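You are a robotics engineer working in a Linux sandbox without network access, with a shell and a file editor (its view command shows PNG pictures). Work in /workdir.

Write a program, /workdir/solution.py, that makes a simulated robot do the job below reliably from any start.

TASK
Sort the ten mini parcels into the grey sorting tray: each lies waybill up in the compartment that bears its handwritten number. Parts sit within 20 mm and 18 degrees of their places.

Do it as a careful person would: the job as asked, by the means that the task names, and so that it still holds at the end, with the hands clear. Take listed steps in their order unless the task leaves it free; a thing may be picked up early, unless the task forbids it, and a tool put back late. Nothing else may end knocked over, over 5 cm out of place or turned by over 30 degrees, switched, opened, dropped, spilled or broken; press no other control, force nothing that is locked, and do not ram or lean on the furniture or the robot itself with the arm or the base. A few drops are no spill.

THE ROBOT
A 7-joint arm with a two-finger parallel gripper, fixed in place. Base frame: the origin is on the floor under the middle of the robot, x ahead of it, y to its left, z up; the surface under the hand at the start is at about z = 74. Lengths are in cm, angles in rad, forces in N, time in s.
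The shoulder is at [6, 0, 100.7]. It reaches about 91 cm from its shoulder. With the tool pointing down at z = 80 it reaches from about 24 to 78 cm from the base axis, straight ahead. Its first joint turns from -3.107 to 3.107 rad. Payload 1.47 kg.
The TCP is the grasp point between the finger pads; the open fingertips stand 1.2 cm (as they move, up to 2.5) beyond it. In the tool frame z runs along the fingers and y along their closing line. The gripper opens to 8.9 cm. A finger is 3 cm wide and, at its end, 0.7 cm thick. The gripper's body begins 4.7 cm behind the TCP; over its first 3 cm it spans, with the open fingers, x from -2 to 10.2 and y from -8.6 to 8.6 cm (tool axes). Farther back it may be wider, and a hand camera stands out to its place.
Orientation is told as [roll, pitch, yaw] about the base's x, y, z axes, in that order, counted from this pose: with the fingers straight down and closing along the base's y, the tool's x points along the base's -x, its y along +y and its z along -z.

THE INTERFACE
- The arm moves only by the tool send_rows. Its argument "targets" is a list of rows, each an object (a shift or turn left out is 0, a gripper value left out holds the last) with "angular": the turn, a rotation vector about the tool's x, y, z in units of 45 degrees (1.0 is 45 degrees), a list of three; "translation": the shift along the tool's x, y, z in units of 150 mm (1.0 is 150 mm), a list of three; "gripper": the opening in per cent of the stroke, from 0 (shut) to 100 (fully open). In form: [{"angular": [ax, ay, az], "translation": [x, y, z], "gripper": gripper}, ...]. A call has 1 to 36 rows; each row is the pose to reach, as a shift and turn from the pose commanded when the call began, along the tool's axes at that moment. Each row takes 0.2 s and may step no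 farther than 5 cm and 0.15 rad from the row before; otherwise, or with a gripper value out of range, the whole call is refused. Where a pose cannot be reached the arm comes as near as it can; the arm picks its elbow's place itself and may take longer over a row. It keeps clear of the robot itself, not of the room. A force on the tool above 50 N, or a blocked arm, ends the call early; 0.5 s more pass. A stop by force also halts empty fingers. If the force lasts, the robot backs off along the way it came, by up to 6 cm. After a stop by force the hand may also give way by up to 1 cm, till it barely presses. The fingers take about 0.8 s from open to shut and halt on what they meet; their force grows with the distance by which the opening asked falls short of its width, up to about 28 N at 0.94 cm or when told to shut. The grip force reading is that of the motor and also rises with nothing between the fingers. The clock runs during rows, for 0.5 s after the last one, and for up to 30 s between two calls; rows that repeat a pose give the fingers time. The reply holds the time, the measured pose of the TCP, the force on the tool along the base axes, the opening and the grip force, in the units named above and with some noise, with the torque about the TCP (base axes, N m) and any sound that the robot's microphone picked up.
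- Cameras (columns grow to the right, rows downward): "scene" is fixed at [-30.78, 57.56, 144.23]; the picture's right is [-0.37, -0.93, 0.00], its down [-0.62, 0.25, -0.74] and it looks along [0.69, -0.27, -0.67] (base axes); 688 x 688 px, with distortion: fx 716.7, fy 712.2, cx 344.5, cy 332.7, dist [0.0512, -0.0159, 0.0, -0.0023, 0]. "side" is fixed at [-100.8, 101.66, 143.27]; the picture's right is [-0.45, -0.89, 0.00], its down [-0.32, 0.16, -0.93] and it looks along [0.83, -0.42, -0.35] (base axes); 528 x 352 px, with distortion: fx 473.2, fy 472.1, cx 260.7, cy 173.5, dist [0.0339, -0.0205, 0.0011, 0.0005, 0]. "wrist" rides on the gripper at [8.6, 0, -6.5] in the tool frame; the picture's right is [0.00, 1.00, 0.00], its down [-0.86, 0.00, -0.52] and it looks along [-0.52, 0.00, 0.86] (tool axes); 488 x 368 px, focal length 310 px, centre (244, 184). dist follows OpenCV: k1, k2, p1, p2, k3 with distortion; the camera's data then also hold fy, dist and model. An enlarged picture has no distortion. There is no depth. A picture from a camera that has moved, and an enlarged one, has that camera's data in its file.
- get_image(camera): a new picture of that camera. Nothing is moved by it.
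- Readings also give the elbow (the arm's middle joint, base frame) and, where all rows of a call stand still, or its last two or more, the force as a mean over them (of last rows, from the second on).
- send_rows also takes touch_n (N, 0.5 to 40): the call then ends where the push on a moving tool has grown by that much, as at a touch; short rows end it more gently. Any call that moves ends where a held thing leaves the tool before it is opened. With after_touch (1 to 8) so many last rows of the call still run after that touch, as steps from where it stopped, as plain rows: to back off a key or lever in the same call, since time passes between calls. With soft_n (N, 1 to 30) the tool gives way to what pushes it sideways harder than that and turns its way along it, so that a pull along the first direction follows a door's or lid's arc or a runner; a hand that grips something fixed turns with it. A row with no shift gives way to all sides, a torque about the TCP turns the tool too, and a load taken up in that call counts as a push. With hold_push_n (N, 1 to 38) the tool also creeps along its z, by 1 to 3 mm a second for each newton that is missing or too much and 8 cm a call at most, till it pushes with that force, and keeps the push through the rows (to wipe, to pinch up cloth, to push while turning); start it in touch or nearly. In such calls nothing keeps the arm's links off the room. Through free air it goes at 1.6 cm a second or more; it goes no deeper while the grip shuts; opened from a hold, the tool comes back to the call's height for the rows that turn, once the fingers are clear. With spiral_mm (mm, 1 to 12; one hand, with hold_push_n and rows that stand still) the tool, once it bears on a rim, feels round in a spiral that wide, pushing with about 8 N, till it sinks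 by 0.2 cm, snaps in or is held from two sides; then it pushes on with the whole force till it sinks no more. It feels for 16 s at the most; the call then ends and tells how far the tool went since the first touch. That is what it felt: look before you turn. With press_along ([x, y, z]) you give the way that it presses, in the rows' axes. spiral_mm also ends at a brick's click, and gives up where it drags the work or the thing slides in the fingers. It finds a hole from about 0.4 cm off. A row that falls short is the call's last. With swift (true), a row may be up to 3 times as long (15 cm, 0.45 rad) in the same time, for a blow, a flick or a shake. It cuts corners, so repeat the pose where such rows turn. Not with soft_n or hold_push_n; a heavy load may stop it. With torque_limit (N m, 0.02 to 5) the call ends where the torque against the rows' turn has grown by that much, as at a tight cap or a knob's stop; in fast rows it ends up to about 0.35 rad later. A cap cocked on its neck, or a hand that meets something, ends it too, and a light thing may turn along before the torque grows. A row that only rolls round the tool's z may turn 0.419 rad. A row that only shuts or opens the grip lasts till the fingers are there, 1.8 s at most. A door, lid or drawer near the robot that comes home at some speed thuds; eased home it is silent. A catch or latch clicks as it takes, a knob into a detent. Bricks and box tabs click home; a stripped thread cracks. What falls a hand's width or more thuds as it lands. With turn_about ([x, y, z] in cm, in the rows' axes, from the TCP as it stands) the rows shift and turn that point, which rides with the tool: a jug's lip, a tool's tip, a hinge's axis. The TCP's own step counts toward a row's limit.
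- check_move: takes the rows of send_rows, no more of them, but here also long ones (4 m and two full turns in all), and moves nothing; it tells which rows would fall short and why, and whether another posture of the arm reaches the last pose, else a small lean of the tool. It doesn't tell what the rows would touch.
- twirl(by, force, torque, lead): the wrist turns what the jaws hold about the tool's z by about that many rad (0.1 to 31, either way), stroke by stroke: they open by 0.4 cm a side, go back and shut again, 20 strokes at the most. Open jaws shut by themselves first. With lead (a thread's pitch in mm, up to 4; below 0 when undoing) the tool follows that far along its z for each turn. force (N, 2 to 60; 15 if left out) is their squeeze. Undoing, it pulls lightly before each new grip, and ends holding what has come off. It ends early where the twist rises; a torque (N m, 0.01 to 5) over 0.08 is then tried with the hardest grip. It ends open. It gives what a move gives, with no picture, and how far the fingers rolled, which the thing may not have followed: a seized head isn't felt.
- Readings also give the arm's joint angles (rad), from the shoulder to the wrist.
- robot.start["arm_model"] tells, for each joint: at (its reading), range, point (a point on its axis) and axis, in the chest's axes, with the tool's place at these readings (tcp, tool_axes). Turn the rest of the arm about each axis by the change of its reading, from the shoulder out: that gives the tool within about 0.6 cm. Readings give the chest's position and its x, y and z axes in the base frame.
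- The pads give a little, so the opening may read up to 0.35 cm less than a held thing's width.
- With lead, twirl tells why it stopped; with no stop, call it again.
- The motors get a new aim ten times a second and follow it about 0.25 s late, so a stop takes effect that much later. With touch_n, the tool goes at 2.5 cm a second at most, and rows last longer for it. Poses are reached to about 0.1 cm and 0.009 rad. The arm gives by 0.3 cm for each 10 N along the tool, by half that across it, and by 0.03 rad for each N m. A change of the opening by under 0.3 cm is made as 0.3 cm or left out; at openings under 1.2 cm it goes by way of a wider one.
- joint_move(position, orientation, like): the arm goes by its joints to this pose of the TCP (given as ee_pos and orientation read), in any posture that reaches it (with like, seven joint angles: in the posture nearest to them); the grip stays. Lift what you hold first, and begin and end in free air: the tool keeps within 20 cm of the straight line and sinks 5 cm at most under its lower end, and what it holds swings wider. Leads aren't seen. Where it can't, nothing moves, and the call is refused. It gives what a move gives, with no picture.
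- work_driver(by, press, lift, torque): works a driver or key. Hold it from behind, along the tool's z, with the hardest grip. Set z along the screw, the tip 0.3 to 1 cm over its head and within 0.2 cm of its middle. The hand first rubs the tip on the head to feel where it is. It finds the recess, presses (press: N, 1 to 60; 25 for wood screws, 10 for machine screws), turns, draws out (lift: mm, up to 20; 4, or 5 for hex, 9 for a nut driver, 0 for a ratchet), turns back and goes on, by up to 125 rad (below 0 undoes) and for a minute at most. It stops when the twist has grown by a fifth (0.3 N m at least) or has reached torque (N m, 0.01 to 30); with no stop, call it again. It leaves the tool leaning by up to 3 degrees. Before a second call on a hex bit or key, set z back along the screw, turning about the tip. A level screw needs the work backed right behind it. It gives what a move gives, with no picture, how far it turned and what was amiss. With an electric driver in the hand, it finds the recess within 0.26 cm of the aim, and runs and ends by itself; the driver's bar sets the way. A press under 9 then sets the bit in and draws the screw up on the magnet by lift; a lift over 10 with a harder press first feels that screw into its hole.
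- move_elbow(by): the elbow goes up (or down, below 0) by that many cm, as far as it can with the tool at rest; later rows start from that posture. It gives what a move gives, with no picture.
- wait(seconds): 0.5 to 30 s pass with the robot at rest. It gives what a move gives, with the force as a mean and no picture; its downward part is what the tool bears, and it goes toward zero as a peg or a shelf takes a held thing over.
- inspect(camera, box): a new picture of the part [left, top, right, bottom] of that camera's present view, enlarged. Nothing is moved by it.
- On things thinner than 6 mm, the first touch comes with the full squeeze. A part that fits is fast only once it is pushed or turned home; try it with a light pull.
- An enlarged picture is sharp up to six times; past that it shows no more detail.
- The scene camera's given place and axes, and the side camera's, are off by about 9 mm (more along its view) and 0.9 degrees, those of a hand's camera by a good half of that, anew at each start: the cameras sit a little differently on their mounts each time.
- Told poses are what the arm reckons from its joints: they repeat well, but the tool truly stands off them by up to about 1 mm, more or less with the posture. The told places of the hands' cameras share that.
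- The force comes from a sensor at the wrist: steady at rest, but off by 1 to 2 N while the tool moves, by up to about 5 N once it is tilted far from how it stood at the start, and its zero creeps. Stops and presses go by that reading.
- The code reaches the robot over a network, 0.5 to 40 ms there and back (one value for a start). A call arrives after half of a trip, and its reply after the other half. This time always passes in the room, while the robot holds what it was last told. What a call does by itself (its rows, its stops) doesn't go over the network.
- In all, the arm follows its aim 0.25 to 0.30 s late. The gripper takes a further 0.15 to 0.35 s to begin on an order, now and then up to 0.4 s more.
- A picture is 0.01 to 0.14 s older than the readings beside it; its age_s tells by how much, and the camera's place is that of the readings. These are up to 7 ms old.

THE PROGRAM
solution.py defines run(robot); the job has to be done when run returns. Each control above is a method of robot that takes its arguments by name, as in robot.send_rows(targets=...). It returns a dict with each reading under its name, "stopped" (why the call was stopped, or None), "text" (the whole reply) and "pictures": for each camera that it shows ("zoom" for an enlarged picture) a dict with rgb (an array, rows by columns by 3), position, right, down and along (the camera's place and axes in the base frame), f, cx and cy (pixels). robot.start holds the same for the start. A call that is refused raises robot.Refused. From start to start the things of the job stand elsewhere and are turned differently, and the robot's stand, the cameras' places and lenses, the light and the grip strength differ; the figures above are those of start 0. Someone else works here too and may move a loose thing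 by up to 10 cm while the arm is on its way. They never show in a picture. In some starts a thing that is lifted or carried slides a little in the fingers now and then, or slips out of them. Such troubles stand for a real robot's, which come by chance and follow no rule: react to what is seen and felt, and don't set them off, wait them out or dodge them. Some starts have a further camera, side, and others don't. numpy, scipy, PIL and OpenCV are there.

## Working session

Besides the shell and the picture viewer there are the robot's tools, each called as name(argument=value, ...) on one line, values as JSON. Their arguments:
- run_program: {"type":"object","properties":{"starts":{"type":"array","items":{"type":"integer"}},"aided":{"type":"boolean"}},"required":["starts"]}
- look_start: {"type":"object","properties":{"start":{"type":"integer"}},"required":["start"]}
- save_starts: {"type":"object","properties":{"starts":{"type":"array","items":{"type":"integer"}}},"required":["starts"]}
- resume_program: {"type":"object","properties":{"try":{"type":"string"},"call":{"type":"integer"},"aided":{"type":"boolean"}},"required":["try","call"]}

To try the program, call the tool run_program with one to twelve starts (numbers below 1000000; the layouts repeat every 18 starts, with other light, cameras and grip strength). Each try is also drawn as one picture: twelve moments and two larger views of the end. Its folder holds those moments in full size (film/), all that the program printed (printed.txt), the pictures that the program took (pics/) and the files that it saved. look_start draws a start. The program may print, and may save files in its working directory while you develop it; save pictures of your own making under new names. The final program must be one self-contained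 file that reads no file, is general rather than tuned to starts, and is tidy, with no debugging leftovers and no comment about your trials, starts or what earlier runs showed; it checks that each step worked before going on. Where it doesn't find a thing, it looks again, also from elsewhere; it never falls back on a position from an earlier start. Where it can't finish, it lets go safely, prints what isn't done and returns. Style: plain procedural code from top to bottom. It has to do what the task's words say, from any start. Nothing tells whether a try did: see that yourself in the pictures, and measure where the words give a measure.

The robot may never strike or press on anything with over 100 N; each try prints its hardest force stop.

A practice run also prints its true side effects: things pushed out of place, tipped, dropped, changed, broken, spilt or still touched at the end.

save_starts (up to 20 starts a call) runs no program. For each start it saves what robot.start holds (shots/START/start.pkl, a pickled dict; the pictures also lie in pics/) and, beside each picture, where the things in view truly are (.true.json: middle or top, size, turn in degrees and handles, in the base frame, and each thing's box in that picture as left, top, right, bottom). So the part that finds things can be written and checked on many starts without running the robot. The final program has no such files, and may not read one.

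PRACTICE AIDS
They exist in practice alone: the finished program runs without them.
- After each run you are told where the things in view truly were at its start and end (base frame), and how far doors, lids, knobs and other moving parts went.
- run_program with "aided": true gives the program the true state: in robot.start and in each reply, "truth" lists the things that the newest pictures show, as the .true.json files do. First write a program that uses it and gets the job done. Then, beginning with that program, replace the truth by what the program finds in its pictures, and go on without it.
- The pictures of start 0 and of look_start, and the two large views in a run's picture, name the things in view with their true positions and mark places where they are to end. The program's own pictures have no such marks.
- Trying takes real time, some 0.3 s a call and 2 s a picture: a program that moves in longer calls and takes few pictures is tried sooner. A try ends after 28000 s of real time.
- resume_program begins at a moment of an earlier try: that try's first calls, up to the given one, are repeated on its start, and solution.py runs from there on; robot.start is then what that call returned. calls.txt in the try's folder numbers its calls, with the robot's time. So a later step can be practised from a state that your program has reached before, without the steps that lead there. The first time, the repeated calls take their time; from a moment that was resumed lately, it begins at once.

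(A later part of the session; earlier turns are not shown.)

run_program(starts=[0], aided=true)

```text
start 0: the program ran to its end; ended at 5 s after 9 calls; force stops 0; side effects: none; picture: runs/003_start0/film.png
truly, at the start (base frame, cm): 
truly, at the end (base frame, cm): 
t': array([-0.5213,  0.8533, -0.0031]), 'down': array([0.7299, 0.4478, 0.5164]), 'along': array([ 0.442 ,  0.2668, -0.8563]), 'f': 310.0, 'cx': 244.0, 'cy': 184.0, 'age_s': 0.118, 'rgb': (368, 488, 3)}
== wait 1798976584.7033877
t: 3.2
ee_pos: [27.64, 47.87, 99.6]
orientation: [-0.002, 0.002, 0.546]
force: [0.1, -0.5, 0.2]
mean force: [0.08, -0.42, 0.28]
wrist_torque: [0.07, 0.01, 0.0]
finger_gap: 8.88
grasp_force: 0.0
joint angles: [0.986, 0.173, 0.176, 1.749, -0.033, 1.225, -2.519]
elbow: [10.79, 9.01, 128.71]
chest position: [-0.0, 0.01, 100.7]
chest axes: [[1.0, 0.0, 0.0], [0.0, 1.0, 0.0], [0.0, 0.0, 1.0]]
{'stopped': None, 'text': None, 't': 3.2, 'ee_pos': [27.64, 47.87, 99.6], 'orientation': [-0.002, 0.002, 0.546], 'force': [0.1, -0.5, 0.2], 'mean force': [0.08, -0.42, 0.28], 'wrist_torque': [0.07, 0.01, 0.0], 'finger_gap': 8.88, 'grasp_force': 0.0, 'joint angles': [0.986, 0.173, 0.176, 1.749, -0.033, 1.225, -2.519], 'elbow': [10.79, 9.01, 128.71], 'chest position': [-0.0, 0.01, 100.7], 'chest axes': [[1.0, 0.0, 0.0], [0.0, 1.0, 0.0], [0.0, 0.0, 1.0]], 'truth': [], 'pictures': None}
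== shut 1798976585.6185515
t: 5.0
ee_pos: [27.64, 47.87, 99.59]
orientation: [-0.002, 0.002, 0.546]
force: [0.1, -0.3, 0.4]
mean force: [0.07, -0.42, 0.26]
wrist_torque: [0.05, 0.01, 0.0]
finger_gap: 0.0
grasp_force: 22.5
joint angles: [0.986, 0.173, 0.176, 1.749, -0.033, 1.225, -2.519]
elbow: [10.79, 9.01, 128.71]
joints allow a turn about the tool's z of: [5.585, -0.524]
chest position: [-0.0, 0.01, 100.7]
chest axes: [[1.0, 0.0, 0.0], [0.0, 1.0, 0.0], [0.0, 0.0, 1.0]]
{'stopped': None, 'text': None, 't': 5.0, 'ee_pos': [27.64, 47.87, 99.59], 'orientation': [-0.002, 0.002, 0.546], 'force': [0.1, -0.3, 0.4], 'mean force': [0.07, -0.42, 0.26], 'wrist_torque': [0.05, 0.01, 0.0], 'finger_gap': 0.0, 'grasp_force': 22.5, 'joint angles': [0.986, 0.173, 0.176, 1.749, -0.033, 1.225, -2.519], 'elbow': [10.79, 9.01, 128.71], "joints allow a turn about the tool's z of": [5.585, -0.524], 'chest position': [-0.0, 0.01, 100.7], 'chest axes': [[1.0, 0.0, 0.0], [0.0, 1.0, 0.0], [0.0, 0.0, 1.0]], 'truth': [], 'pictures': None}
== img 1798976586.3045254
taken
{'stopped': None, 'text': None, 'taken': '', 'truth': [], 'pictures': None}
wrist {'position': array([ 20.36,  43.27, 106.07]), 'right': array([-0.5201,  0.854 , -0.0021]), 'down': array([0.7308, 0.4463, 0.5164]), 'along': array([ 0.442 ,  0.2671, -0.8563]), 'f': 310.0, 'cx': 244.0, 'cy': 184.0, 'age_s': 0.111, 'rgb': (368, 488, 3)}
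```

```bash
cd /workdir; ls -R runs/003_start0; cat runs/003_start0/calls.txt; grep -v -E "^(chest|elbow|wrist_torque|grasp_f|force|finger)" runs/003_start0/printed.txt | cut -c1-520 | head -70
```

```text
runs/003_start0:
calls.txt
film
film.png
pics
printed.txt
solution.py

runs/003_start0/film:
00_0s.png
01_0s.png
02_0s.png
03_5s.png
04_5s.png
05_5s.png
06_5s.png
07_5s.png
08_5s.png
09_5s.png
10_5s.png
11_5s.png

runs/003_start0/pics:
000_scene.json
000_scene.png
000_side.json
000_side.png
000_wrist.json
000_wrist.png
001_zoom.json
001_zoom.png
002_zoom.json
002_zoom.png
003_zoom.json
003_zoom.png
006_wrist.json
006_wrist.png
010_wrist.json
010_wrist.png
1 0.1 s inspect
2 0.1 s inspect
3 0.1 s inspect
4 2.1 s send_rows
5 2.2 s check_move
6 2.2 s get_image
7 3.2 s wait
8 5.0 s send_rows
9 5.1 s get_image
['Refused', 'start']
== start 1798976579.130311
t: 0.0
ee_pos: [38.12, 37.38, 99.62]
orientation: [0.0, 0.0, 0.0]
joint angles: [0.855, 0.059, 0.007, 1.887, 0.0, 1.196, -2.281]
{'stopped': None, 'text': None, 't': 0.0, 'ee_pos': [38.12, 37.38, 99.62], 'orientation': [0.0, 0.0, 0.0], 'force': [0.0, 0.0, 0.0], 'wrist_torque': [0.0, 0.0, 0.0], 'finger_gap': 8.88, 'grasp_force': 0.0, 'joint angles': [0.855, 0.059, 0.007, 1.887, 0.0, 1.196, -2.281], 'elbow': [10.6, 5.29, 129.6], 'chest position': [-0.0, 0.01, 100.7], 'chest axes': [[1.0, 0.0, 0.0], [0.0, 1.0, 0.0], [0.0, 0.0, 1.0]], 'truth': [], 'pictures': None}
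scene {'position': array([-30.78,  57.56, 144.23]), 'right': array([-0.368 , -0.9298,  0.    ]), 'down': array([-0.6222,  0.2463, -0.7431]), 'along': array([ 0.691 , -0.2735, -0.6691]), 'f': 716.7, 'cx': 344.5, 'cy': 332.7, 'fy': 712.2, 'dist': array([ 0.0512, -0.0159,  0.    , -0.0023,  0.    ]), 'model': 'radial', 'age_s': 0.141, 'rgb': (688, 688, 3)}
wrist {'position': array([ 29.48,  37.22, 106.11]), 'right': array([ 0.e+00,  1.e+00, -7.e-04]), 'down': array([8.557e-01, 3.000e-04, 5.174e-01]), 'along': array([ 5.174e-01, -6.000e-04, -8.557e-01]), 'f': 310.0, 'cx': 244.0, 'cy': 184.0, 'age_s': 0.119, 'rgb': (368, 488, 3)}
side {'position': array([-100.8 ,  101.66,  143.27]), 'right': array([-0.4544, -0.8908,  0.    ]), 'down': array([-0.3161,  0.1613, -0.9349]), 'along': array([ 0.8328, -0.4249, -0.3549]), 'f': 473.2, 'cx': 260.7, 'cy': 173.5, 'fy': 472.1, 'dist': array([ 0.0339, -0.0205,  0.0011,  0.0005,  0.    ]), 'model': 'radial', 'age_s': 0.115, 'rgb': (352, 528, 3)}
== insp full 1798976579.5688446
1.00 times; it has an f, cx and cy of its own
{'stopped': None, 'text': None, '1.00 times; it has an f, cx and cy of its own': '', 'truth': [], 'pictures': None}
zoom {'position': array([ 29.49,  37.22, 106.11]), 'right': array([-1.e-04,  1.e+00, -9.e-04]), 'down': array([8.556e-01, 6.000e-04, 5.177e-01]), 'along': array([ 5.177e-01, -8.000e-04, -8.556e-01]), 'f': 310.0, 'cx': 244.0, 'cy': 184.0, 'age_s': 0.136, 'rgb': (368, 488, 3)}
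== insp part 1798976579.900648
2.60 times; it has an f, cx and cy of its own
{'stopped': None, 'text': None, '2.60 times; it has an f, cx and cy of its own': '', 'truth': [], 'pictures': None}
zoom {'position': array([ 29.49,  37.22, 106.11]), 'right': array([-1.e-04,  1.e+00, -9.e-04]), 'down': array([8.556e-01, 6.000e-04, 5.177e-01]), 'along': array([ 5.177e-01, -8.000e-04, -8.556e-01]), 'f': 804.8, 'cx': -145.4, 'cy': 477.6, 'age_s': 0.119, 'rgb': (368, 488, 3)}
== insp scene 1798976580.7187352
2.31 times; it has an f, cx and cy of its own
{'stopped': None, 'text': None, '2.31 times; it has an f, cx and cy of its own': '', 'truth': [], 'pictures': None}
zoom {'position': array([-30.78,  57.56, 144.23]), 'right': array([-0.368 , -0.9298,  0.    ]), 'down': array([-0.6222,  0.2463, -0.7431]), 'along': array([ 0.691 , -0.2735, -0.6691]), 'f': 1652.2, 'cx': 513.8, 'cy': 4.8, 'age_s': 0.115, 'rgb': (688, 688, 3)}
== rows 1798976582.7490323
t: 2.1
ee_pos: [27.66, 47.85, 99.57]
orientation: [-0.004, 0.002, 0.55]
joint angles: [0.986, 0.175, 0.176, 1.747, -0.035, 1.225, -2.52]
joints allow a turn about the tool's z of: [5.585, -0.524]
{'stopped': None, 'text': None, 't': 2.1, 'ee_pos': [27.66, 47.85, 99.57], 'orientation': [-0.004, 0.002, 0.55], 'force': [0.1, -0.4, 0.4], 'wrist_torque': [0.07, 0.01, 0.0], 'finger_gap': 8.88, 'grasp_force': 0.0, 'joint angles': [0.986, 0.175, 0.176, 1.747, -0.035, 1.225, -2.52], 'elbow': [10.79, 9.01, 128.71], "joints allow a turn about the tool's z of": [5.585, -0.524], 'chest position': [-0.0, 0.01, 100.7], 'chest axes': [[1.0, 0.0, 0.0], [0.0, 1.0, 0.0], [0.0, 0.0, 1.0]], 'truth': [], 'pictures': None}
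== check 1798976583.2259476
would fall short: row 5 (row 5: joint 3, 7 at its end (1 is at the shoulder); short by 0.1 cm and 1.85 rad; another posture of the arm reaches the last pose)
{'stopped': None, 'text': None, 'would fall short': 'row 5 (row 5: joint 3, 7 at its end (1 is at the shoulder); short by 0.1 cm and 1.85 rad; another posture of the arm reaches the last pose)', 'truth': [], 'pictures': None}
== img 1798976583.6697152
taken
{'stopped': None, 'text': None, 'taken': '', 'truth': [], 'pictures': None}
wrist {'position': array([ 20.37,  43.26, 106.05]), 'right': array([-0.5213,  0.8533, -0.0031]), 'down': array([0.7299, 0.4478, 0.5164]), 'along': array([ 0.442 ,  0.2668, -0.8563]), 'f': 310.0, 'cx': 244.0, 'cy': 184.0, 'age_s': 0.118, 'rgb': (368, 488, 3)}
== wait 1798976584.7033877
t: 3.2
ee_pos: [27.64, 47.87, 99.6]
orientation: [-0.002, 0.002, 0.546]
mean force: [0.08, -0.42, 0.28]
joint angles: [0.986, 0.173, 0.176, 1.749, -0.033, 1.225, -2.519]
{'stopped': None, 'text': None, 't': 3.2, 'ee_pos': [27.64, 47.87, 99.6], 'orientation': [-0.002, 0.002, 0.546], 'force': [0.1, -0.5, 0.2], 'mean force': [0.08, -0.42, 0.28], 'wrist_torque': [0.07, 0.01, 0.0], 'finger_gap': 8.88, 'grasp_force': 0.0, 'joint angles': [0.986, 0.173, 0.176, 1.749, -0.033, 1.225, -2.519], 'elbow': [10.79, 9.01, 128.71], 'chest position': [-0.0, 0.01, 100.7], 'chest axes': [[1.0, 0.0, 0.0], [0.0, 1.0, 0.0], [0.0, 0.0, 1.0]], 'truth': [], 'pictures': None}
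== shut 1798976585.6185515
t: 5.0
ee_pos: [27.64, 47.87, 99.59]
orientation: [-0.002, 0.002, 0.546]
mean force: [0.07, -0.42, 0.26]
joint angles: [0.986, 0.173, 0.176, 1.749, -0.033, 1.225, -2.519]
joints allow a turn about the tool's z of: [5.585, -0.524]
{'stopped': None, 'text': None, 't': 5.0, 'ee_pos': [27.64, 47.87, 99.59], 'orientation': [-0.002, 0.002, 0.546], 'force': [0.1, -0.3, 0.4], 'mean force': [0.07, -0.42, 0.26], 'wrist_torque': [0.05, 0.01, 0.0], 'finger_gap': 0.0, 'grasp_force': 22.5, 'joint angles': [0.986, 0.173, 0.176, 1.749, -0.033, 1.225, -2.519], 'elbow': [10.79, 9.01, 128.71], "joints allow a turn about the tool's z of": [5.585, -0.524], 'chest position': [-0.0, 0.01, 100.7], 'chest axes': [[1.0, 0.0, 0.0], [0.0, 1.0, 0.0], [0.0, 0.0, 1.0]], 
== img 1798976586.3045254
taken
{'stopped': None, 'text': None, 'taken': '', 'truth': [], 'pictures': None}
wrist {'position': array([ 20.36,  43.27, 106.07]), 'right': array([-0.5201,  0.854 , -0.0021]), 'down': array([0.7308, 0.4463, 0.5164]), 'along': array([ 0.442 ,  0.2671, -0.8563]), 'f': 310.0, 'cx': 244.0, 'cy': 184.0, 'age_s': 0.111, 'rgb': (368, 488, 3)}
```

```bash
cd /workdir; python3 -c "
import cv2, numpy as np
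p='runs/003_start0/pics/'
a=cv2.imread(p+'003_zoom.png'); b=cv2.imread(p+'002_zoom.png'); c=cv2.imread(p+'010_wrist.png')
r=np.vstack([b,c]); a=np.vstack([a,np.zeros((48,688,3),np.uint8)])
cv2.imwrite('viz/a.png',np.hstack([a,r]))"
```

```text
(no output)
```

View /workdir/viz/a.png

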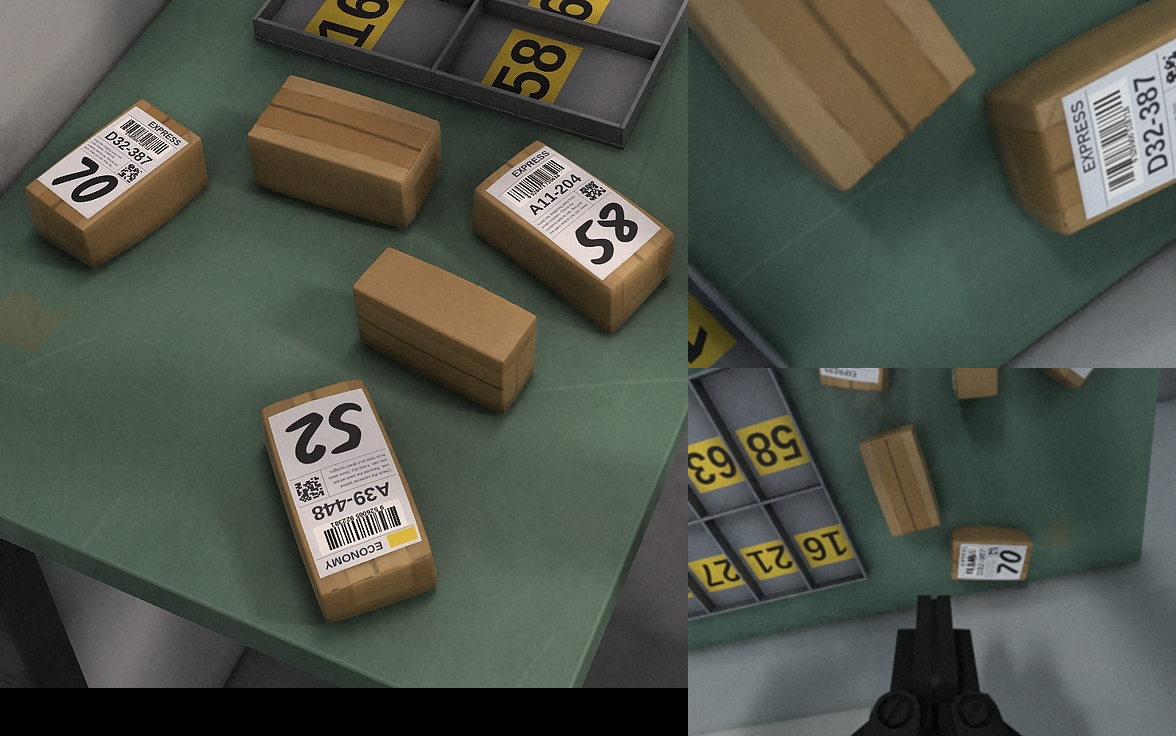

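```bash
cd /workdir; cat > viz/ortho.py <<'EOF'
import cv2, numpy as np, pickle
def project(p,P):
    d=P-p['position']; z=d@p['along']; x=d@p['right']/z; y=d@p['down']/z
    if 'dist' in p:
        k1,k2,p1,p2,k3=p['dist']; r=x*x+y*y; g=1+k1*r+k2*r*r+k3*r**3
        x,y=x*g+2*p1*x*y+p2*(r+2*x*x), y*g+p1*(r+2*y*y)+2*p2*x*y
    return x*p['f']+p['cx'], y*p.get('fy',p['f'])+p['cy']
ims=[]
for s in range(18):
    d=pickle.load(open(f'shots/{s}/start.pkl','rb')); p=d['pictures']['scene']
    k=2.0
    X,Y=np.meshgrid(np.arange(100,-20,-1/k),np.arange(90,-75,-1/k),indexing='ij')
    u,v=project(p,np.stack([X,Y,0*X+74],-1))
    im=cv2.remap(p['rgb'][...,::-1],u.astype('f4'),v.astype('f4'),1)
    im=cv2.convertScaleAbs(im,alpha=1.4)
    c=(int(90*k),int(94*k))
    for r in (30,50,70): cv2.circle(im,c,int(r*k),(0,0,255),1)
    e=d['ee_pos']; cv2.circle(im,(int((90-e[1])*k),int((100-e[0])*k)),3,(255,255,0),-1)
    cv2.putText(im,str(s),(5,20),0,.7,(0,255,255),2); ims.append(im)
cv2.imwrite('viz/a.png',np.vstack([np.hstack(ims[i:i+6]) for i in (0,6,12)]))
EOF
python3 viz/ortho.py
```

```text
(no output)
```

View /workdir/viz/a.png

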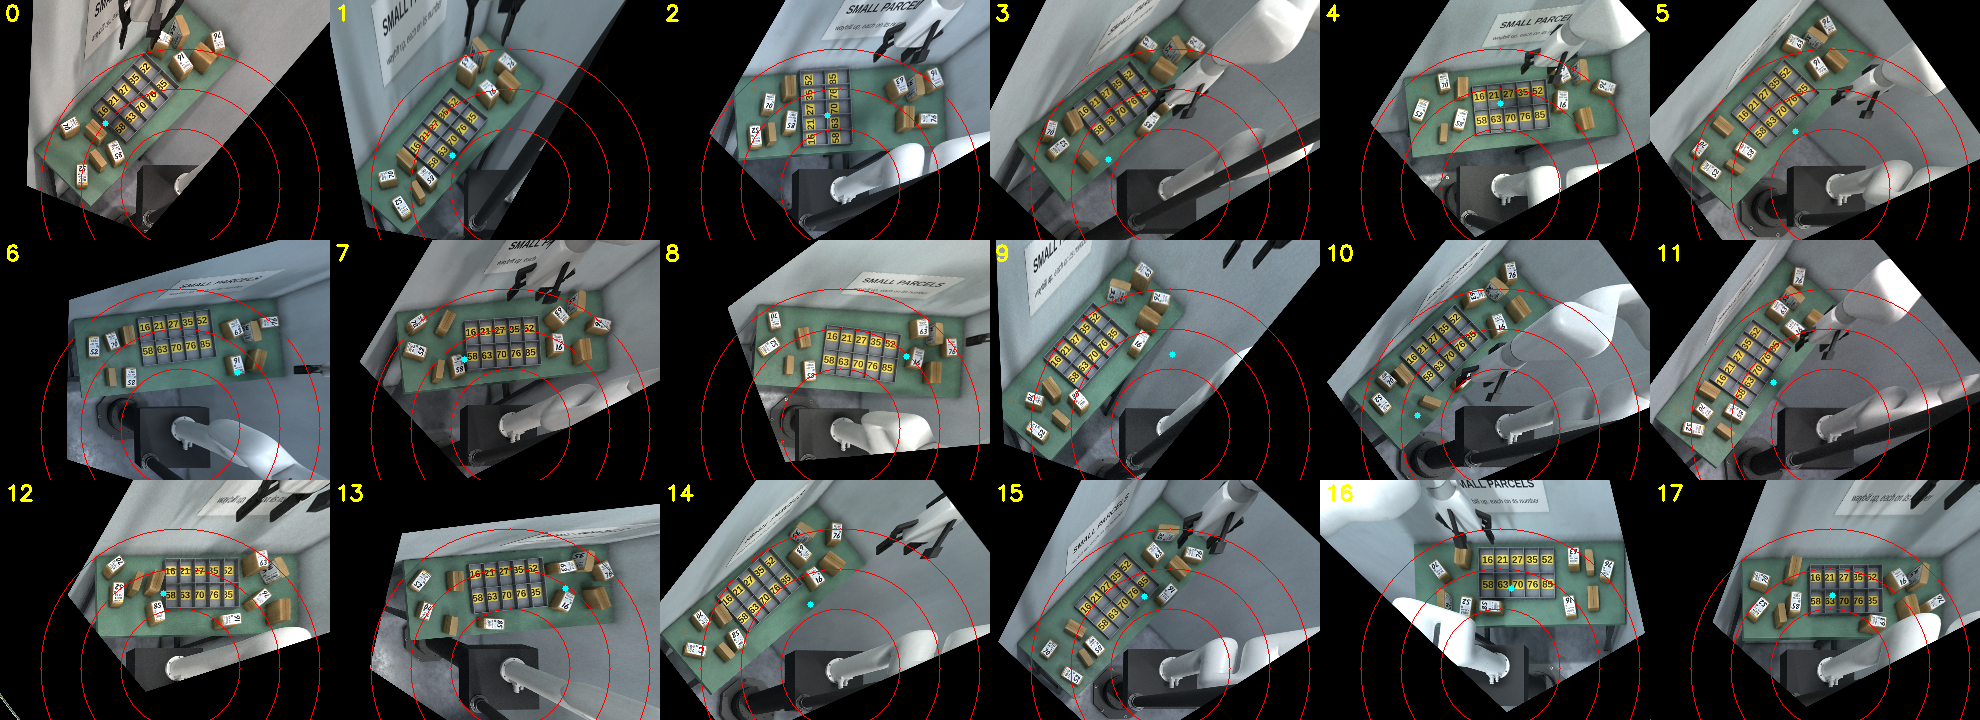

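```bash
mkdir -p /workdir/dev; cd /workdir; cat > dev/base0.py <<'EOF'
import numpy as np, time, pickle, cv2
from scipy.spatial.transform import Rotation as Rot
R0=np.diag([-1.,1,-1])
def frame(R,p):
    T=np.eye(4); T[:3,:3]=R; T[:3,3]=p; return T
def pose(r): return frame(Rot.from_euler('xyz',r['orientation']).as_matrix()@R0, r['ee_pos'])
def mk(p,rpy): return frame(Rot.from_euler('xyz',rpy).as_matrix()@R0,p)
class S: pass
LOG=[]
def go(robot,T,g=None,step=3.0,turn=0.12,**kw):
    A=pose(S.r); D=np.linalg.inv(A)@T; w=Rot.from_matrix(D[:3,:3]).as_rotvec(); t=D[:3,3]
    n=int(max(1,np.ceil(np.linalg.norm(t)/step),np.ceil(np.linalg.norm(w)/turn)))
    rows=[{'translation':list(t*i/n/15),'angular':list(w*i/n/(np.pi/4))} for i in range(1,n+1)]
    if g is not None:
        for x in rows: x['gripper']=g
    q0=S.r['joint angles']
    S.r=robot.send_rows(targets=rows,**kw); LOG.append(('rows',q0,A,T,n,S.r['joint angles'],pose(S.r)))
    print('go',n,S.r['t'],S.r['ee_pos'],S.r['orientation'],S.r['joint angles'],S.r['stopped'],S.r['force'])
def jm(robot,T,like=None):
    o=Rot.from_matrix(T[:3,:3]@R0).as_euler('xyz'); kw={} if like is None else {'like':list(like)}
    try:
        S.r=robot.joint_move(position=list(T[:3,3]),orientation=list(o),**kw)
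        print('jm',S.r['t'],S.r['ee_pos'],S.r['orientation'],S.r['joint angles'],S.r['stopped'],'|',S.r['text'].split('\n')[0],'|',S.r['text'].split('\n')[-1])
    except robot.Refused as e: print('refused',e)
def grip(robot,g):
    S.r=robot.send_rows(targets=[{'gripper':g}]); print('grip',g,S.r['t'],S.r['finger_gap'],S.r['grasp_force'])
def project(p,P):
    d=P-p['position']; z=d@p['along']; return np.array([d@p['right']/z*p['f']+p['cx'], d@p['down']/z*p.get('fy',p['f'])+p['cy']])
EOF
cat dev/base0.py > solution.py; cat >> solution.py <<'EOF'
def run(robot):
    S.r=robot.start; cam=robot.start['pictures']['scene']; shots=[]
    jm(robot,mk([30,35,100],[0,0,0]),[0.97,-0.2,0,2.1,0,1.2,-2.17])
    # hand silhouettes
    P=np.array([22,42,104.]); d=P+[0,0,8]-cam['position']; d/=np.linalg.norm(d)
    h=np.cross(d,[0,0,1.]); h/=np.linalg.norm(h); dn=np.cross(d,h); dn*=-np.sign(dn[2])
    for name,x in (('front',-d),('side',-h)):
        T=frame(np.c_[x,np.cross(dn,x),dn],P)
        jm(robot,T)
        for g in ((100,72,60,42,0) if name=='front' else (100,60)):
            grip(robot,g); c=project(cam,P-dn*(3 if g!=100 else 9)); w=(100 if g!=100 else 200)
            z=robot.inspect(camera='scene',box=[int(c[0]-w),int(c[1]-w),int(c[0]+w),int(c[1]+w)])['pictures']['zoom']
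            shots.append((name,g,pose(S.r),S.r['finger_gap'],z,robot.get_image(camera='wrist')['pictures']['wrist']))
    grip(robot,100)
    jm(robot,mk([30,35,100],[0,0,0]),[0.97,-0.2,0,2.1,0,1.2,-2.17])
    for p,o in [([45,5,90],[0,0,-1]),([62,8,90],[0,0,-2]),([62,8,90],[0,0,-3]),([30,35,90],[0,0,-2]),([15,60,90],[0,0,-1]),([15,60,90],[0,0,0.5]),([15,60,90],[0,0,1.3]),([15,60,90],[0,0,1.7]),([15,60,90],[0,0,0]),([30,35,95],[0,0,-1.5]),([35,35,95],[0,0.9,-2.2]),([35,35,95],[0,0.9,-1.0]),([35,35,95],[0,-0.6,-1.0]),([30,35,100],[0,0,0]),([45,5,90],[0,0,-1]),([30,35,100],[0,0,0]),([45,5,90],[0,0,-1]),([30,35,100],[0,0,0])]:
        go(robot,mk(p,o))
    jm(robot,mk([30,35,100],[0,0,0]),[0.97,-0.2,0,2.1,0,1.2,-2.17])
    jm(robot,mk([30,35,100],[0,0,0]),[1.5,-0.3,-0.5,2.1,-0.1,1.2,-2.17])
    jm(robot,mk([30,35,100],[0,0,1.5]),[0.97,-0.2,0,2.1,0,1.2,2.6])
    pickle.dump((shots,LOG),open('data.pkl','wb'))
EOF
```

```text
(no output)
```

run_program(starts=[14])

```text
start 14: the program crashed; ended at 4 s after 4 calls; force stops 0; side effects: none; picture: runs/004_start14/film.png
truly, at the start (base frame, cm): sorting tray middle [45.3, 40.6, 74.9], turned -48.0 degrees; mini parcel middle [20.1, 52.6, 76.0], turned 120.0 degrees; mini parcel middle [14.0, 58.4, 76.5], turned 131.0 degrees; mini parcel middle [31.7, 60.0, 76.3], turned -54.0 degrees; mini parcel middle [29.6, 70.2, 76.1], turned 130.0 degrees; mini parcel middle [14.9, 72.5, 75.7], turned -11.0 degrees; mini parcel middle [51.0, 14.6, 75.9], turned -55.0 degrees; mini parcel middle [58.2, 5.9, 76.2], turned 145.0 degrees; mini parcel middle [61.5, 21.7, 76.4], turned 140.0 degrees; mini parcel middle [72.5, 20.3, 76.5], turned 157.0 degrees; mini parcel middle [73.0, 4.2, 75.7],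 turned -93.0 degrees
truly, at the end (base frame, cm): sorting tray middle [45.3, 40.6, 74.9], turned -48.0 degrees; mini parcel middle [20.1, 52.6, 76.0], turned 120.0 degrees; mini parcel middle [14.0, 58.4, 76.5], turned 131.0 degrees; mini parcel middle [31.7, 60.0, 76.3], turned -54.0 degrees; mini parcel middle [29.6, 70.2, 76.1], turned 130.0 degrees; mini parcel middle [14.9, 72.5, 75.7], turned -11.0 degrees; mini parcel middle [51.0, 14.6, 75.9], turned -55.0 degrees; mini parcel middle [58.2, 5.9, 76.2], turned 145.0 degrees; mini parcel middle [61.5, 21.7, 76.4], turned 140.0 degrees; mini parcel middle [72.5, 20.3, 76.5], turned 157.0 degrees; mini parcel middle [73.0, 4.2, 75.7], turned -93.0 degrees
jm 1.5 [29.93, 35.04, 99.97] [0.0, 0.0, 0.0] [0.951, -0.171, 0.019, 2.131, 0.003, 1.182, -2.173] None | t: 1.5 | chest axes: [[1.0, 0.0001, 0.0], [-0.0001, 1.0, 0.0], [0.0, 0.0, 1.0]]
jm 3.0 [21.98, 42.02, 104.02] [-0.003, 0.642, -0.934] [1.014, -0.272, -0.063, 2.251, 0.693, 1.058, -1.576] None | t: 3.0 | chest axes: [[1.0, 0.0, 0.0], [0.0, 1.0, 0.0], [0.0, 0.0, 1.0]]
grip 100 3.8 8.89 0.0
Traceback (most recent call last):
  File "solution.py", line 40, in run
    z=robot.inspect(camera='scene',box=[int(c[0]-w),int(c[1]-w),int(c[0]+w),int(c[1]+w)])['pictures']['zoom']
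      ~~~~~~~~~~~~~^^^^^^^^^^^^^^^^^^^^^^^^^^^^^^^^^^^^^^^^^^^^^^^^^^^^^^^^^^^^^^^^^^^^^^
Refused: -40 is not a number from 0 to 688
```

```bash
cd /workdir; sed -i "s/box=\[int(c\[0\]-w),int(c\[1\]-w),int(c\[0\]+w),int(c\[1\]+w)\]/box=[int(v) for v in np.clip([c[0]-w,c[1]-w,c[0]+w,c[1]+w],0,688)]/; s/P=np.array(\[22,42,104.\])/P=np.array([22,48,96.])/" solution.py
```

```text
(no output)
```

run_program(starts=[14], aided=true)

```text
start 14: the program ran to its end; ended at 81 s after 47 calls; force stops 0; side effects: none; picture: runs/005_start14/film.png
truly, at the start (base frame, cm): sorting tray middle [45.3, 40.6, 74.9], turned -48.0 degrees; mini parcel middle [20.1, 52.6, 76.0], turned 120.0 degrees; mini parcel middle [14.0, 58.4, 76.5], turned 131.0 degrees; mini parcel middle [31.7, 60.0, 76.3], turned -54.0 degrees; mini parcel middle [29.6, 70.2, 76.1], turned 130.0 degrees; mini parcel middle [14.9, 72.5, 75.7], turned -11.0 degrees; mini parcel middle [51.0, 14.6, 75.9], turned -55.0 degrees; mini parcel middle [58.2, 5.9, 76.2], turned 145.0 degrees; mini parcel middle [61.5, 21.7, 76.4], turned 140.0 degrees; mini parcel middle [72.5, 20.3, 76.5], turned 157.0 degrees; mini parcel middle [73.0, 4.2, 75.7], turned -93.0 degrees
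truly, at the end (base frame, cm): sorting tray middle [45.3, 40.6, 74.9], turned -48.0 degrees; mini parcel middle [20.1, 52.6, 76.0], turned 120.0 degrees; mini parcel middle [14.0, 58.4, 76.5], turned 131.0 degrees; mini parcel middle [31.7, 60.0, 76.3], turned -54.0 degrees; mini parcel middle [29.6, 70.2, 76.1], turned 130.0 degrees; mini parcel middle [14.9, 72.5, 75.7], turned -11.0 degrees; mini parcel middle [51.0, 14.6, 75.9], turned -55.0 degrees; mini parcel middle [58.2, 5.9, 76.2], turned 145.0 degrees; mini parcel middle [61.5, 21.7, 76.4], turned 140.0 degrees; mini parcel middle [72.5, 20.3, 76.5], turned 157.0 degrees; mini parcel middle [73.0, 4.2, 75.7], turned -93.0 degrees
[-0.2, 0.4, -0.3]
go 14 32.1 [29.88, 34.96, 90.11] [0.0, -0.003, -1.997] [1.122, -0.066, -0.15, 2.316, -0.014, 0.895, -0.162] None [0.1, 0.2, -0.2]
go 10 34.6 [15.09, 59.96, 90.12] [0.002, 0.002, -1.0] [1.386, 0.517, 0.044, 1.532, -0.024, 1.093, -0.707] None [0.2, 0.0, 0.1]
go 13 37.9 [14.95, 59.98, 89.98] [0.002, 0.0, 0.503] [1.19, 0.534, 0.297, 1.531, -0.168, 1.1, -2.121] None [0.1, 0.1, -0.3]
go 7 39.9 [15.03, 60.02, 89.97] [0.002, -0.004, 1.3] [1.101, 0.552, 0.41, 1.529, -0.236, 1.107, -2.878] None [-0.3, 0.3, 0.1]
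go 4 41.4 [15.08, 60.02, 90.02] [0.0, 0.007, 1.698] [0.75, 0.74, 0.942, 1.487, -0.618, 1.237, -3.063] None [0.2, -0.1, -0.4]
go 15 45.0 [14.89, 60.03, 89.94] [0.0, -0.001, -0.002] [0.932, 0.614, 0.651, 1.517, -0.394, 1.147, -1.48] None [0.1, 0.1, -0.7]
go 13 48.1 [30.03, 34.89, 94.99] [0.002, 0.0, -1.498] [0.508, -0.147, 0.443, 2.238, 0.072, 1.037, -0.733] None [0.3, 0.3, -0.2]
go 10 51.0 [35.08, 35.07, 94.98] [-0.002, 0.902, -2.201] [1.812, -0.36, -0.754, 2.827, 0.667, -0.438, -0.721] None [2.1, -0.5, 0.5]
go 10 53.6 [34.92, 34.95, 94.96] [0.0, 0.899, -0.996] [2.182, -0.88, -1.503, 2.325, 0.024, 0.785, -1.497] None [0.6, -0.2, 0.8]
go 13 56.9 [35.05, 35.03, 95.05] [-0.005, -0.598, -1.005] [2.196, 0.471, -1.237, 1.909, -0.11, 1.311, -1.154] None [-0.2, 0.5, -0.5]
go 10 59.5 [29.99, 34.99, 100.04] [0.003, 0.0, 0.007] [2.375, -0.583, -1.164, 2.101, -0.546, 1.328, -1.726] None [0.2, 0.4, 0.0]
go 12 62.4 [44.89, 4.89, 90.05] [0.0, -0.005, -1.004] [1.578, -0.794, -1.29, 2.368, -0.833, 1.201, -1.363] None [0.2, 0.0, -0.3]
go 12 65.4 [30.06, 34.96, 100.07] [-0.002, 0.002, -0.001] [2.372, -0.567, -1.168, 2.096, -0.532, 1.33, -1.73] None [0.5, -0.3, -0.3]
go 12 68.3 [44.96, 5.03, 89.93] [0.003, 0.005, -1.002] [1.587, -0.803, -1.3, 2.365, -0.831, 1.197, -1.367] None [0.1, -0.2, 0.0]
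go 12 71.3 [29.92, 35.02, 99.87] [-0.009, 0.0, 0.002] [2.381, -0.564, -1.173, 2.096, -0.536, 1.33, -1.726] None [0.3, 0.2, 0.0]
jm 73.6 [30.03, 34.99, 100.01] [0.002, -0.002, 0.0] [0.956, -0.171, 0.012, 2.131, 0.002, 1.18, -2.175] None | t: 73.6 | chest axes: [[1.0, 0.0, 0.0], [0.0, 1.0, 0.0], [0.0, 0.0, 1.0]]
jm 74.9 [30.01, 35.01, 99.97] [0.0, -0.002, 0.0] [1.452, -0.19, -0.449, 2.131, -0.089, 1.183, -2.098] None | t: 74.9 | chest axes: [[1.0, 0.0, 0.0], [0.0, 1.0, 0.0], [0.0, 0.0, 1.0]]
jm 80.9 [29.99, 35.01, 100.0] [-0.004, -0.002, 1.504] [0.909, -0.173, 0.058, 2.133, 0.009, 1.178, 2.601] None | t: 80.9 | chest axes: [[1.0, 0.0, 0.0], [0.0, 1.0, 0.0], [0.0, 0.0, 1.0]]
```

```bash
cd /workdir; ls runs/005_start14; grep -E "grip|jm" runs/005_start14/printed.txt | cut -c1-140 | head -14; cat > viz/hand.py <<'EOF'
import pickle, numpy as np, cv2
shots,LOG=pickle.load(open('runs/005_start14/data.pkl','rb'))
ims=[]
for name,g,T,gap,z,w in shots:
    k=16 if g==100 else 24
    if g==100: A,B=np.meshgrid(np.arange(-15,15,1/k),np.arange(-30,5,1/k))
    else: A,B=np.meshgrid(np.arange(-10 if name=='front' else -6,10 if name=='front' else 14,1/k),np.arange(-19,4.33,1/k))
    ax=T[:3,1] if name=='front' else T[:3,0]
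    P=T[:3,3]+A[...,None]*ax+B[...,None]*T[:3,2]
    d=P-z['position']; zz=d@z['along']; u=d@z['right']/zz*z['f']+z['cx']; v=d@z['down']/zz*z['f']+z['cy']
    im=cv2.remap(np.ascontiguousarray(z['rgb'][...,::-1]),u.astype('f4'),v.astype('f4'),1)
    im=(255*(im/255.)**0.55).astype('u1')
    for a in range(-14,15,2):
        x=int((a-A.min())*k); cv2.line(im,(x,0),(x,999),(0,0,255) if a==0 else (255,200,0),1); cv2.putText(im,str(a),(x,12),0,.35,(0,255,255))
    for b in range(-30,5,2):
        y=int((b-B.min())*k); cv2.line(im,(0,y),(999,y),(0,0,255) if b==0 else (255,200,0),1); cv2.putText(im,str(b),(0,y),0,.35,(0,255,255))
    cv2.putText(im,f'{name} {gap}',(20,40),0,.6,(0,255,0),2)
    ims.append(im[:560,:480])
ims.append(ims[0]*0)
cv2.imwrite('viz/a.png',np.vstack([np.hstack(ims[:4]),np.hstack(ims[4:])]))
EOF
python3 viz/hand.py
```

```text
calls.txt
data.pkl
film
film.png
pics
printed.txt
solution.py
jm 2.3 [30.04, 34.95, 100.11] [0.004, 0.002, -0.002] [0.948, -0.173, 0.017, 2.129, 0.005, 1.183, -2.178] None | t: 2.3 | chest axes: [[1.0, 
jm 4.1 [22.11, 47.97, 96.0] [0.0, 0.731, -0.885] [0.981, 0.003, 0.028, 2.208, 0.932, 0.908, -1.84] None | t: 4.1 | chest axes: [[1.0, 0.0, 0
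grip 100 5.0 8.89 0.1
grip 72 6.2 6.4 0.0
grip 60 8.2 5.28 0.0
grip 42 9.4 3.67 0.1
grip 0 10.8 0.0 21.6
jm 13.3 [21.99, 48.04, 96.01] [-0.73, 0.002, -2.463] [0.96, 0.002, 0.056, 2.211, 0.935, 0.899, -0.262] None | t: 13.3 | chest axes: [[1.0, 0
grip 100 15.1 8.89 0.0
grip 60 16.5 5.28 0.0
grip 100 17.9 8.89 0.1
jm 20.8 [30.0, 35.02, 99.97] [0.004, 0.0, 0.0] [0.925, -0.171, 0.042, 2.133, 0.01, 1.178, -2.182] None | t: 20.8 | chest axes: [[1.0, 0.0, 0
jm 73.6 [30.03, 34.99, 100.01] [0.002, -0.002, 0.0] [0.956, -0.171, 0.012, 2.131, 0.002, 1.18, -2.175] None | t: 73.6 | chest axes: [[1.0, 0
jm 74.9 [30.01, 35.01, 99.97] [0.0, -0.002, 0.0] [1.452, -0.19, -0.449, 2.131, -0.089, 1.183, -2.098] None | t: 74.9 | chest axes: [[1.0, 0.
```

View /workdir/viz/a.png

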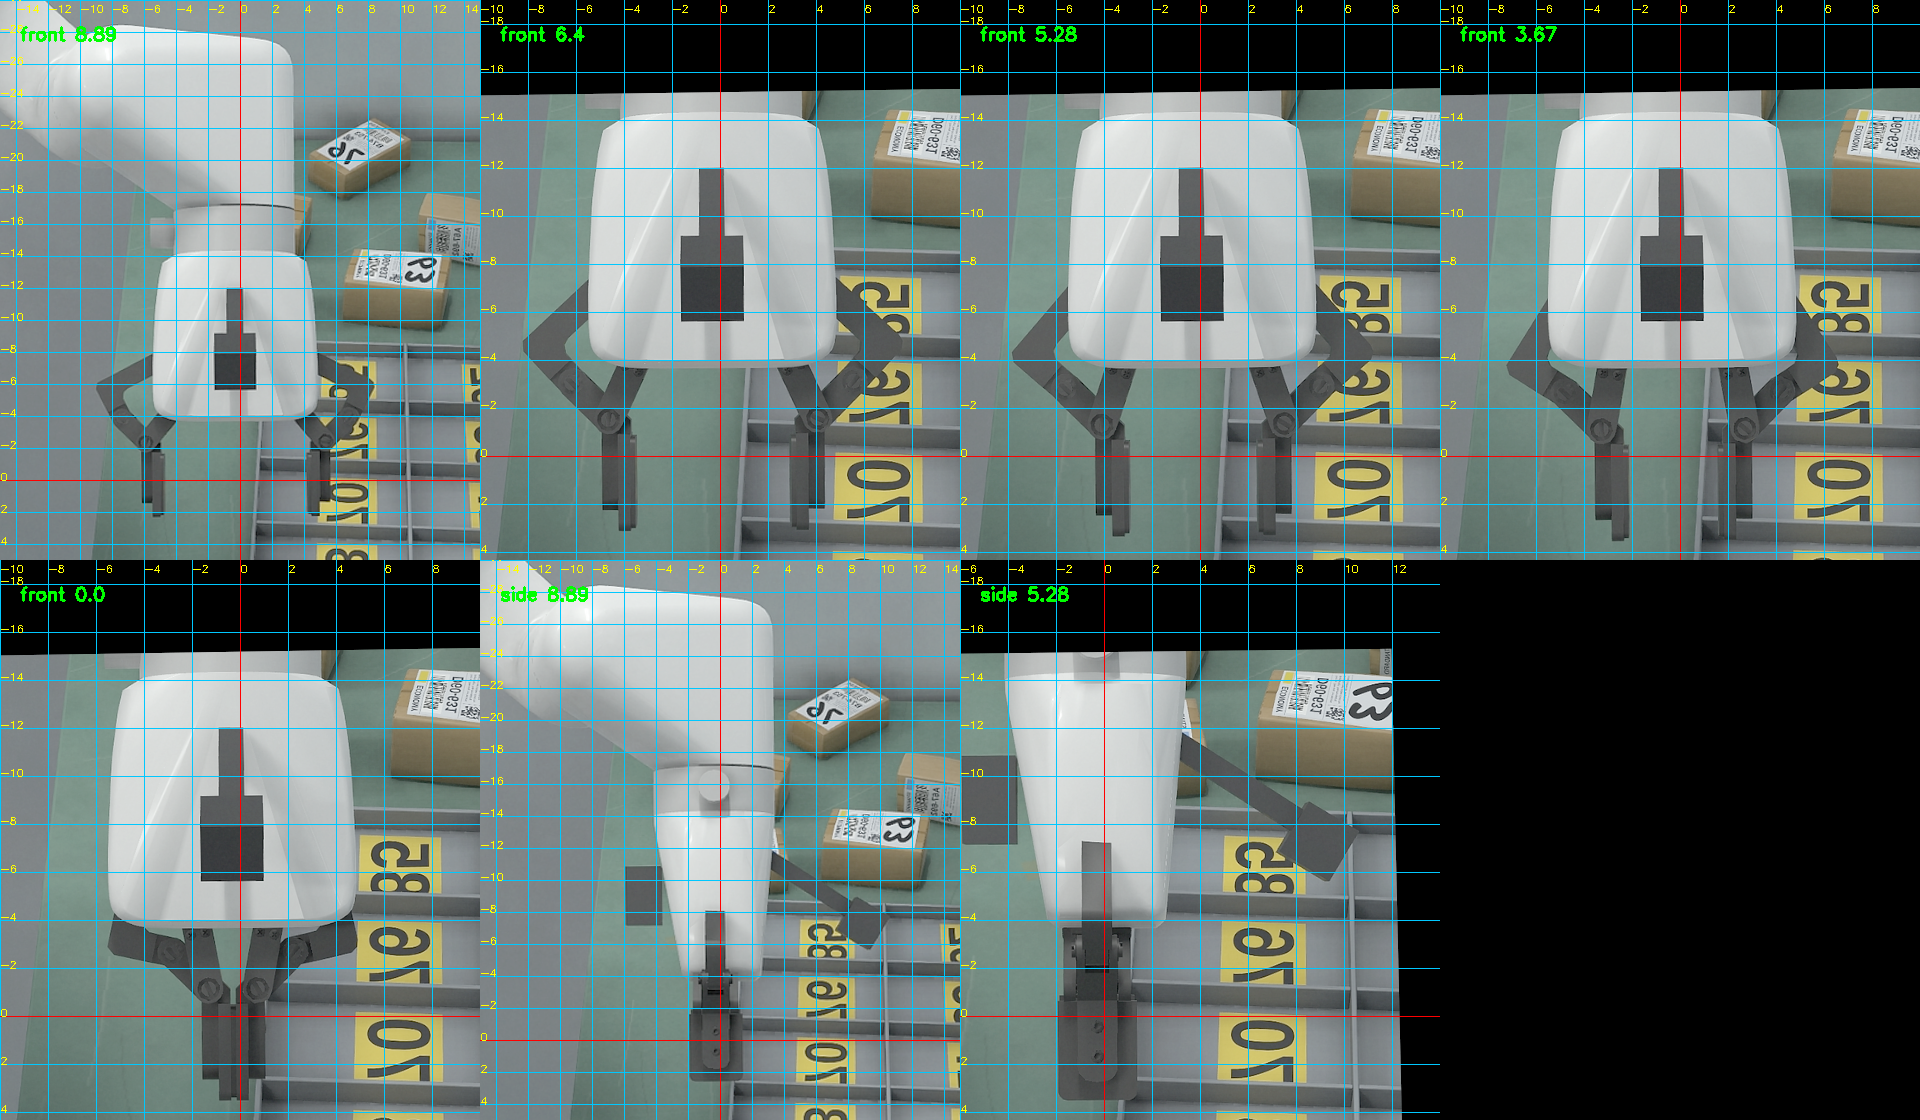

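```bash
cd /workdir; cat > viz/iktest.py <<'EOF'
import pickle, numpy as np
from scipy.spatial.transform import Rotation as Rot
shots,LOG=pickle.load(open('runs/005_start14/data.pkl','rb'))
st=pickle.load(open('shots/14/start.pkl','rb')); m=st['arm_model']
at=np.array(m['at']); P=np.array(m['point'])+[0,0,100.7]; AX=np.array(m['axis']); AX/=np.linalg.norm(AX,axis=1)[:,None]; rng=np.array(m['range'])
T0=np.eye(4); T0[:3,:3]=Rot.from_matrix(np.array(m['tool_axes']).T).as_matrix(); T0[:3,3]=np.array(m['tcp'])+[0,0,100.7]
def fk(q):
    T=np.eye(4); ps=[];ax=[]
    for i in range(7):
        ps.append(T[:3,:3]@P[i]+T[:3,3]); ax.append(T[:3,:3]@AX[i])
        E=np.eye(4); E[:3,:3]=Rot.from_rotvec(AX[i]*(q[i]-at[i])).as_matrix(); E[:3,3]=P[i]-E[:3,:3]@P[i]; T=T@E
    T=T@T0; ps=np.array(ps); ax=np.array(ax)
    return T,np.vstack([np.cross(ax,T[:3,3]-ps).T/30,ax.T]),ps
def ik(q,G,W):
    for it in range(4):
        T,J,_=fk(q); e=np.r_[(G[:3,3]-T[:3,3])/30,Rot.from_matrix(G[:3,:3]@T[:3,:3].T).as_rotvec()]
        w=W.copy()
        for k in range(2):
            dq=w*(J.T@np.linalg.solve((J*w)@J.T+1e-5*np.eye(6),e))
            w[(q+dq<rng[:,0])|(q+dq>rng[:,1])]=1e-4
        q=np.clip(q+dq,rng[:,0],rng[:,1])
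    return q
np.set_printoptions(precision=2,suppress=True,linewidth=150)
for _,q0,A,G,n,q1,B in LOG:
    q=np.array(q0); D=np.linalg.inv(A)@G; w=Rot.from_matrix(D[:3,:3]).as_rotvec()
    for s in np.linspace(0,1,2*n+1)[1:]:
        E=np.eye(4); E[:3,:3]=Rot.from_rotvec(w*s).as_matrix(); E[:3,3]=D[:3,3]*s
        q=ik(q,A@E,np.ones(7))
    print(q-q1, np.array(q1)-q0, fk(np.array(q1))[0][:3,3]-B[:3,3])
print(fk(np.zeros(7))[2], fk(np.zeros(7))[0])
EOF
python3 viz/iktest.py
```

```text
[-0.05  0.    0.05  0.01  0.01 -0.01 -0.01] [-0.39 -0.01 -0.44  0.28 -0.1  -0.28  0.24] [ 0.05 -0.06 -0.  ]
[-0.02 -0.    0.02  0.   -0.01 -0.    0.01] [-0.    0.59 -0.05 -0.68  0.3   0.14  0.81] [-0. -0. -0.]
[ 0.02  0.01 -0.03 -0.01  0.02  0.01 -0.01] [ 0.11  0.02 -0.13  0.01  0.06  0.    0.96] [ 0.03 -0.    0.  ]
[ 0.07  0.   -0.07  0.   -0.   -0.01  0.  ] [ 0.48 -0.5   0.43  0.57 -0.29 -0.14  0.02] [ 0.05 -0.04 -0.05]
[-0.05  0.    0.06 -0.   -0.03  0.    0.02] [ 0.26  0.58  0.19 -0.78 -0.01  0.2  -0.54] [-0.03 -0.02 -0.09]
[ 0.  0. -0. -0.  0.  0.  0.] [-0.2   0.02  0.25 -0.   -0.14  0.01 -1.41] [ 0.01 -0.01  0.05]
[-0.01  0.01  0.02 -0.01 -0.01  0.01  0.01] [-0.09  0.02  0.11 -0.   -0.07  0.01 -0.76] [ 0.09 -0.04  0.  ]
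[-0.06  0.06  0.11  0.   -0.09  0.03  0.04] [-0.35  0.19  0.53 -0.04 -0.38  0.13 -0.19] [0.06 0.   0.06]
[-0.   -0.    0.   -0.    0.   -0.   -0.01] [ 0.18 -0.13 -0.29  0.03  0.22 -0.09  1.58] [-0.05 -0.05 -0.05]
[ 0.01  0.   -0.01 -0.   -0.    0.    0.  ] [-0.42 -0.76 -0.21  0.72  0.47 -0.11  0.75] [-0.    0.01 -0.03]
[ 0.28 -0.1  -0.19 -0.05  0.28 -0.09 -0.3 ] [ 1.3  -0.21 -1.2   0.59  0.6  -1.47  0.01] [ 0.04 -0.04  0.05]
[-0.    0.01 -0.   -0.    0.02 -0.   -0.01] [ 0.37 -0.52 -0.75 -0.5  -0.64  1.22 -0.78] [0.03 0.04 0.02]
[ 0.02  0.   -0.01  0.01 -0.   -0.01 -0.  ] [ 0.01  1.35  0.27 -0.42 -0.13  0.53  0.34] [0.   0.04 0.02]
[ 0.03 -0.03 -0.01 -0.01 -0.03  0.02  0.03] [ 0.18 -1.05  0.07  0.19 -0.44  0.02 -0.57] [-0.01  0.05  0.05]
[ 0.01 -0.01 -0.01 -0.01  0.    0.   -0.  ] [-0.8  -0.21 -0.13  0.27 -0.29 -0.13  0.36] [-0.02 -0.01 -0.02]
[ 0. -0.  0.  0. -0. -0.  0.] [ 0.79  0.23  0.12 -0.27  0.3   0.13 -0.37] [-0.02 -0.   -0.01]
[-0.    0.01  0.   -0.    0.01 -0.   -0.  ] [-0.78 -0.24 -0.13  0.27 -0.3  -0.13  0.36] [-0.02  0.08 -0.02]
[-0.   -0.01  0.    0.   -0.01 -0.    0.  ] [ 0.79  0.24  0.13 -0.27  0.29  0.13 -0.36] [0.04 0.04 0.05]
[[  6.     0.   100.7 ]
 [  6.     0.   100.7 ]
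 [  6.     0.   130.  ]
 [ 11.26   0.   130.  ]
 [  3.51   0.01 164.25]
 [  3.51   0.01 164.25]
 [ -4.09   0.   173.95]] [[ -1.     0.     0.    -4.09]
 [ -0.    -1.     0.    -0.01]
 [  0.     0.     1.   188.93]
 [  0.     0.     0.     1.  ]]
```

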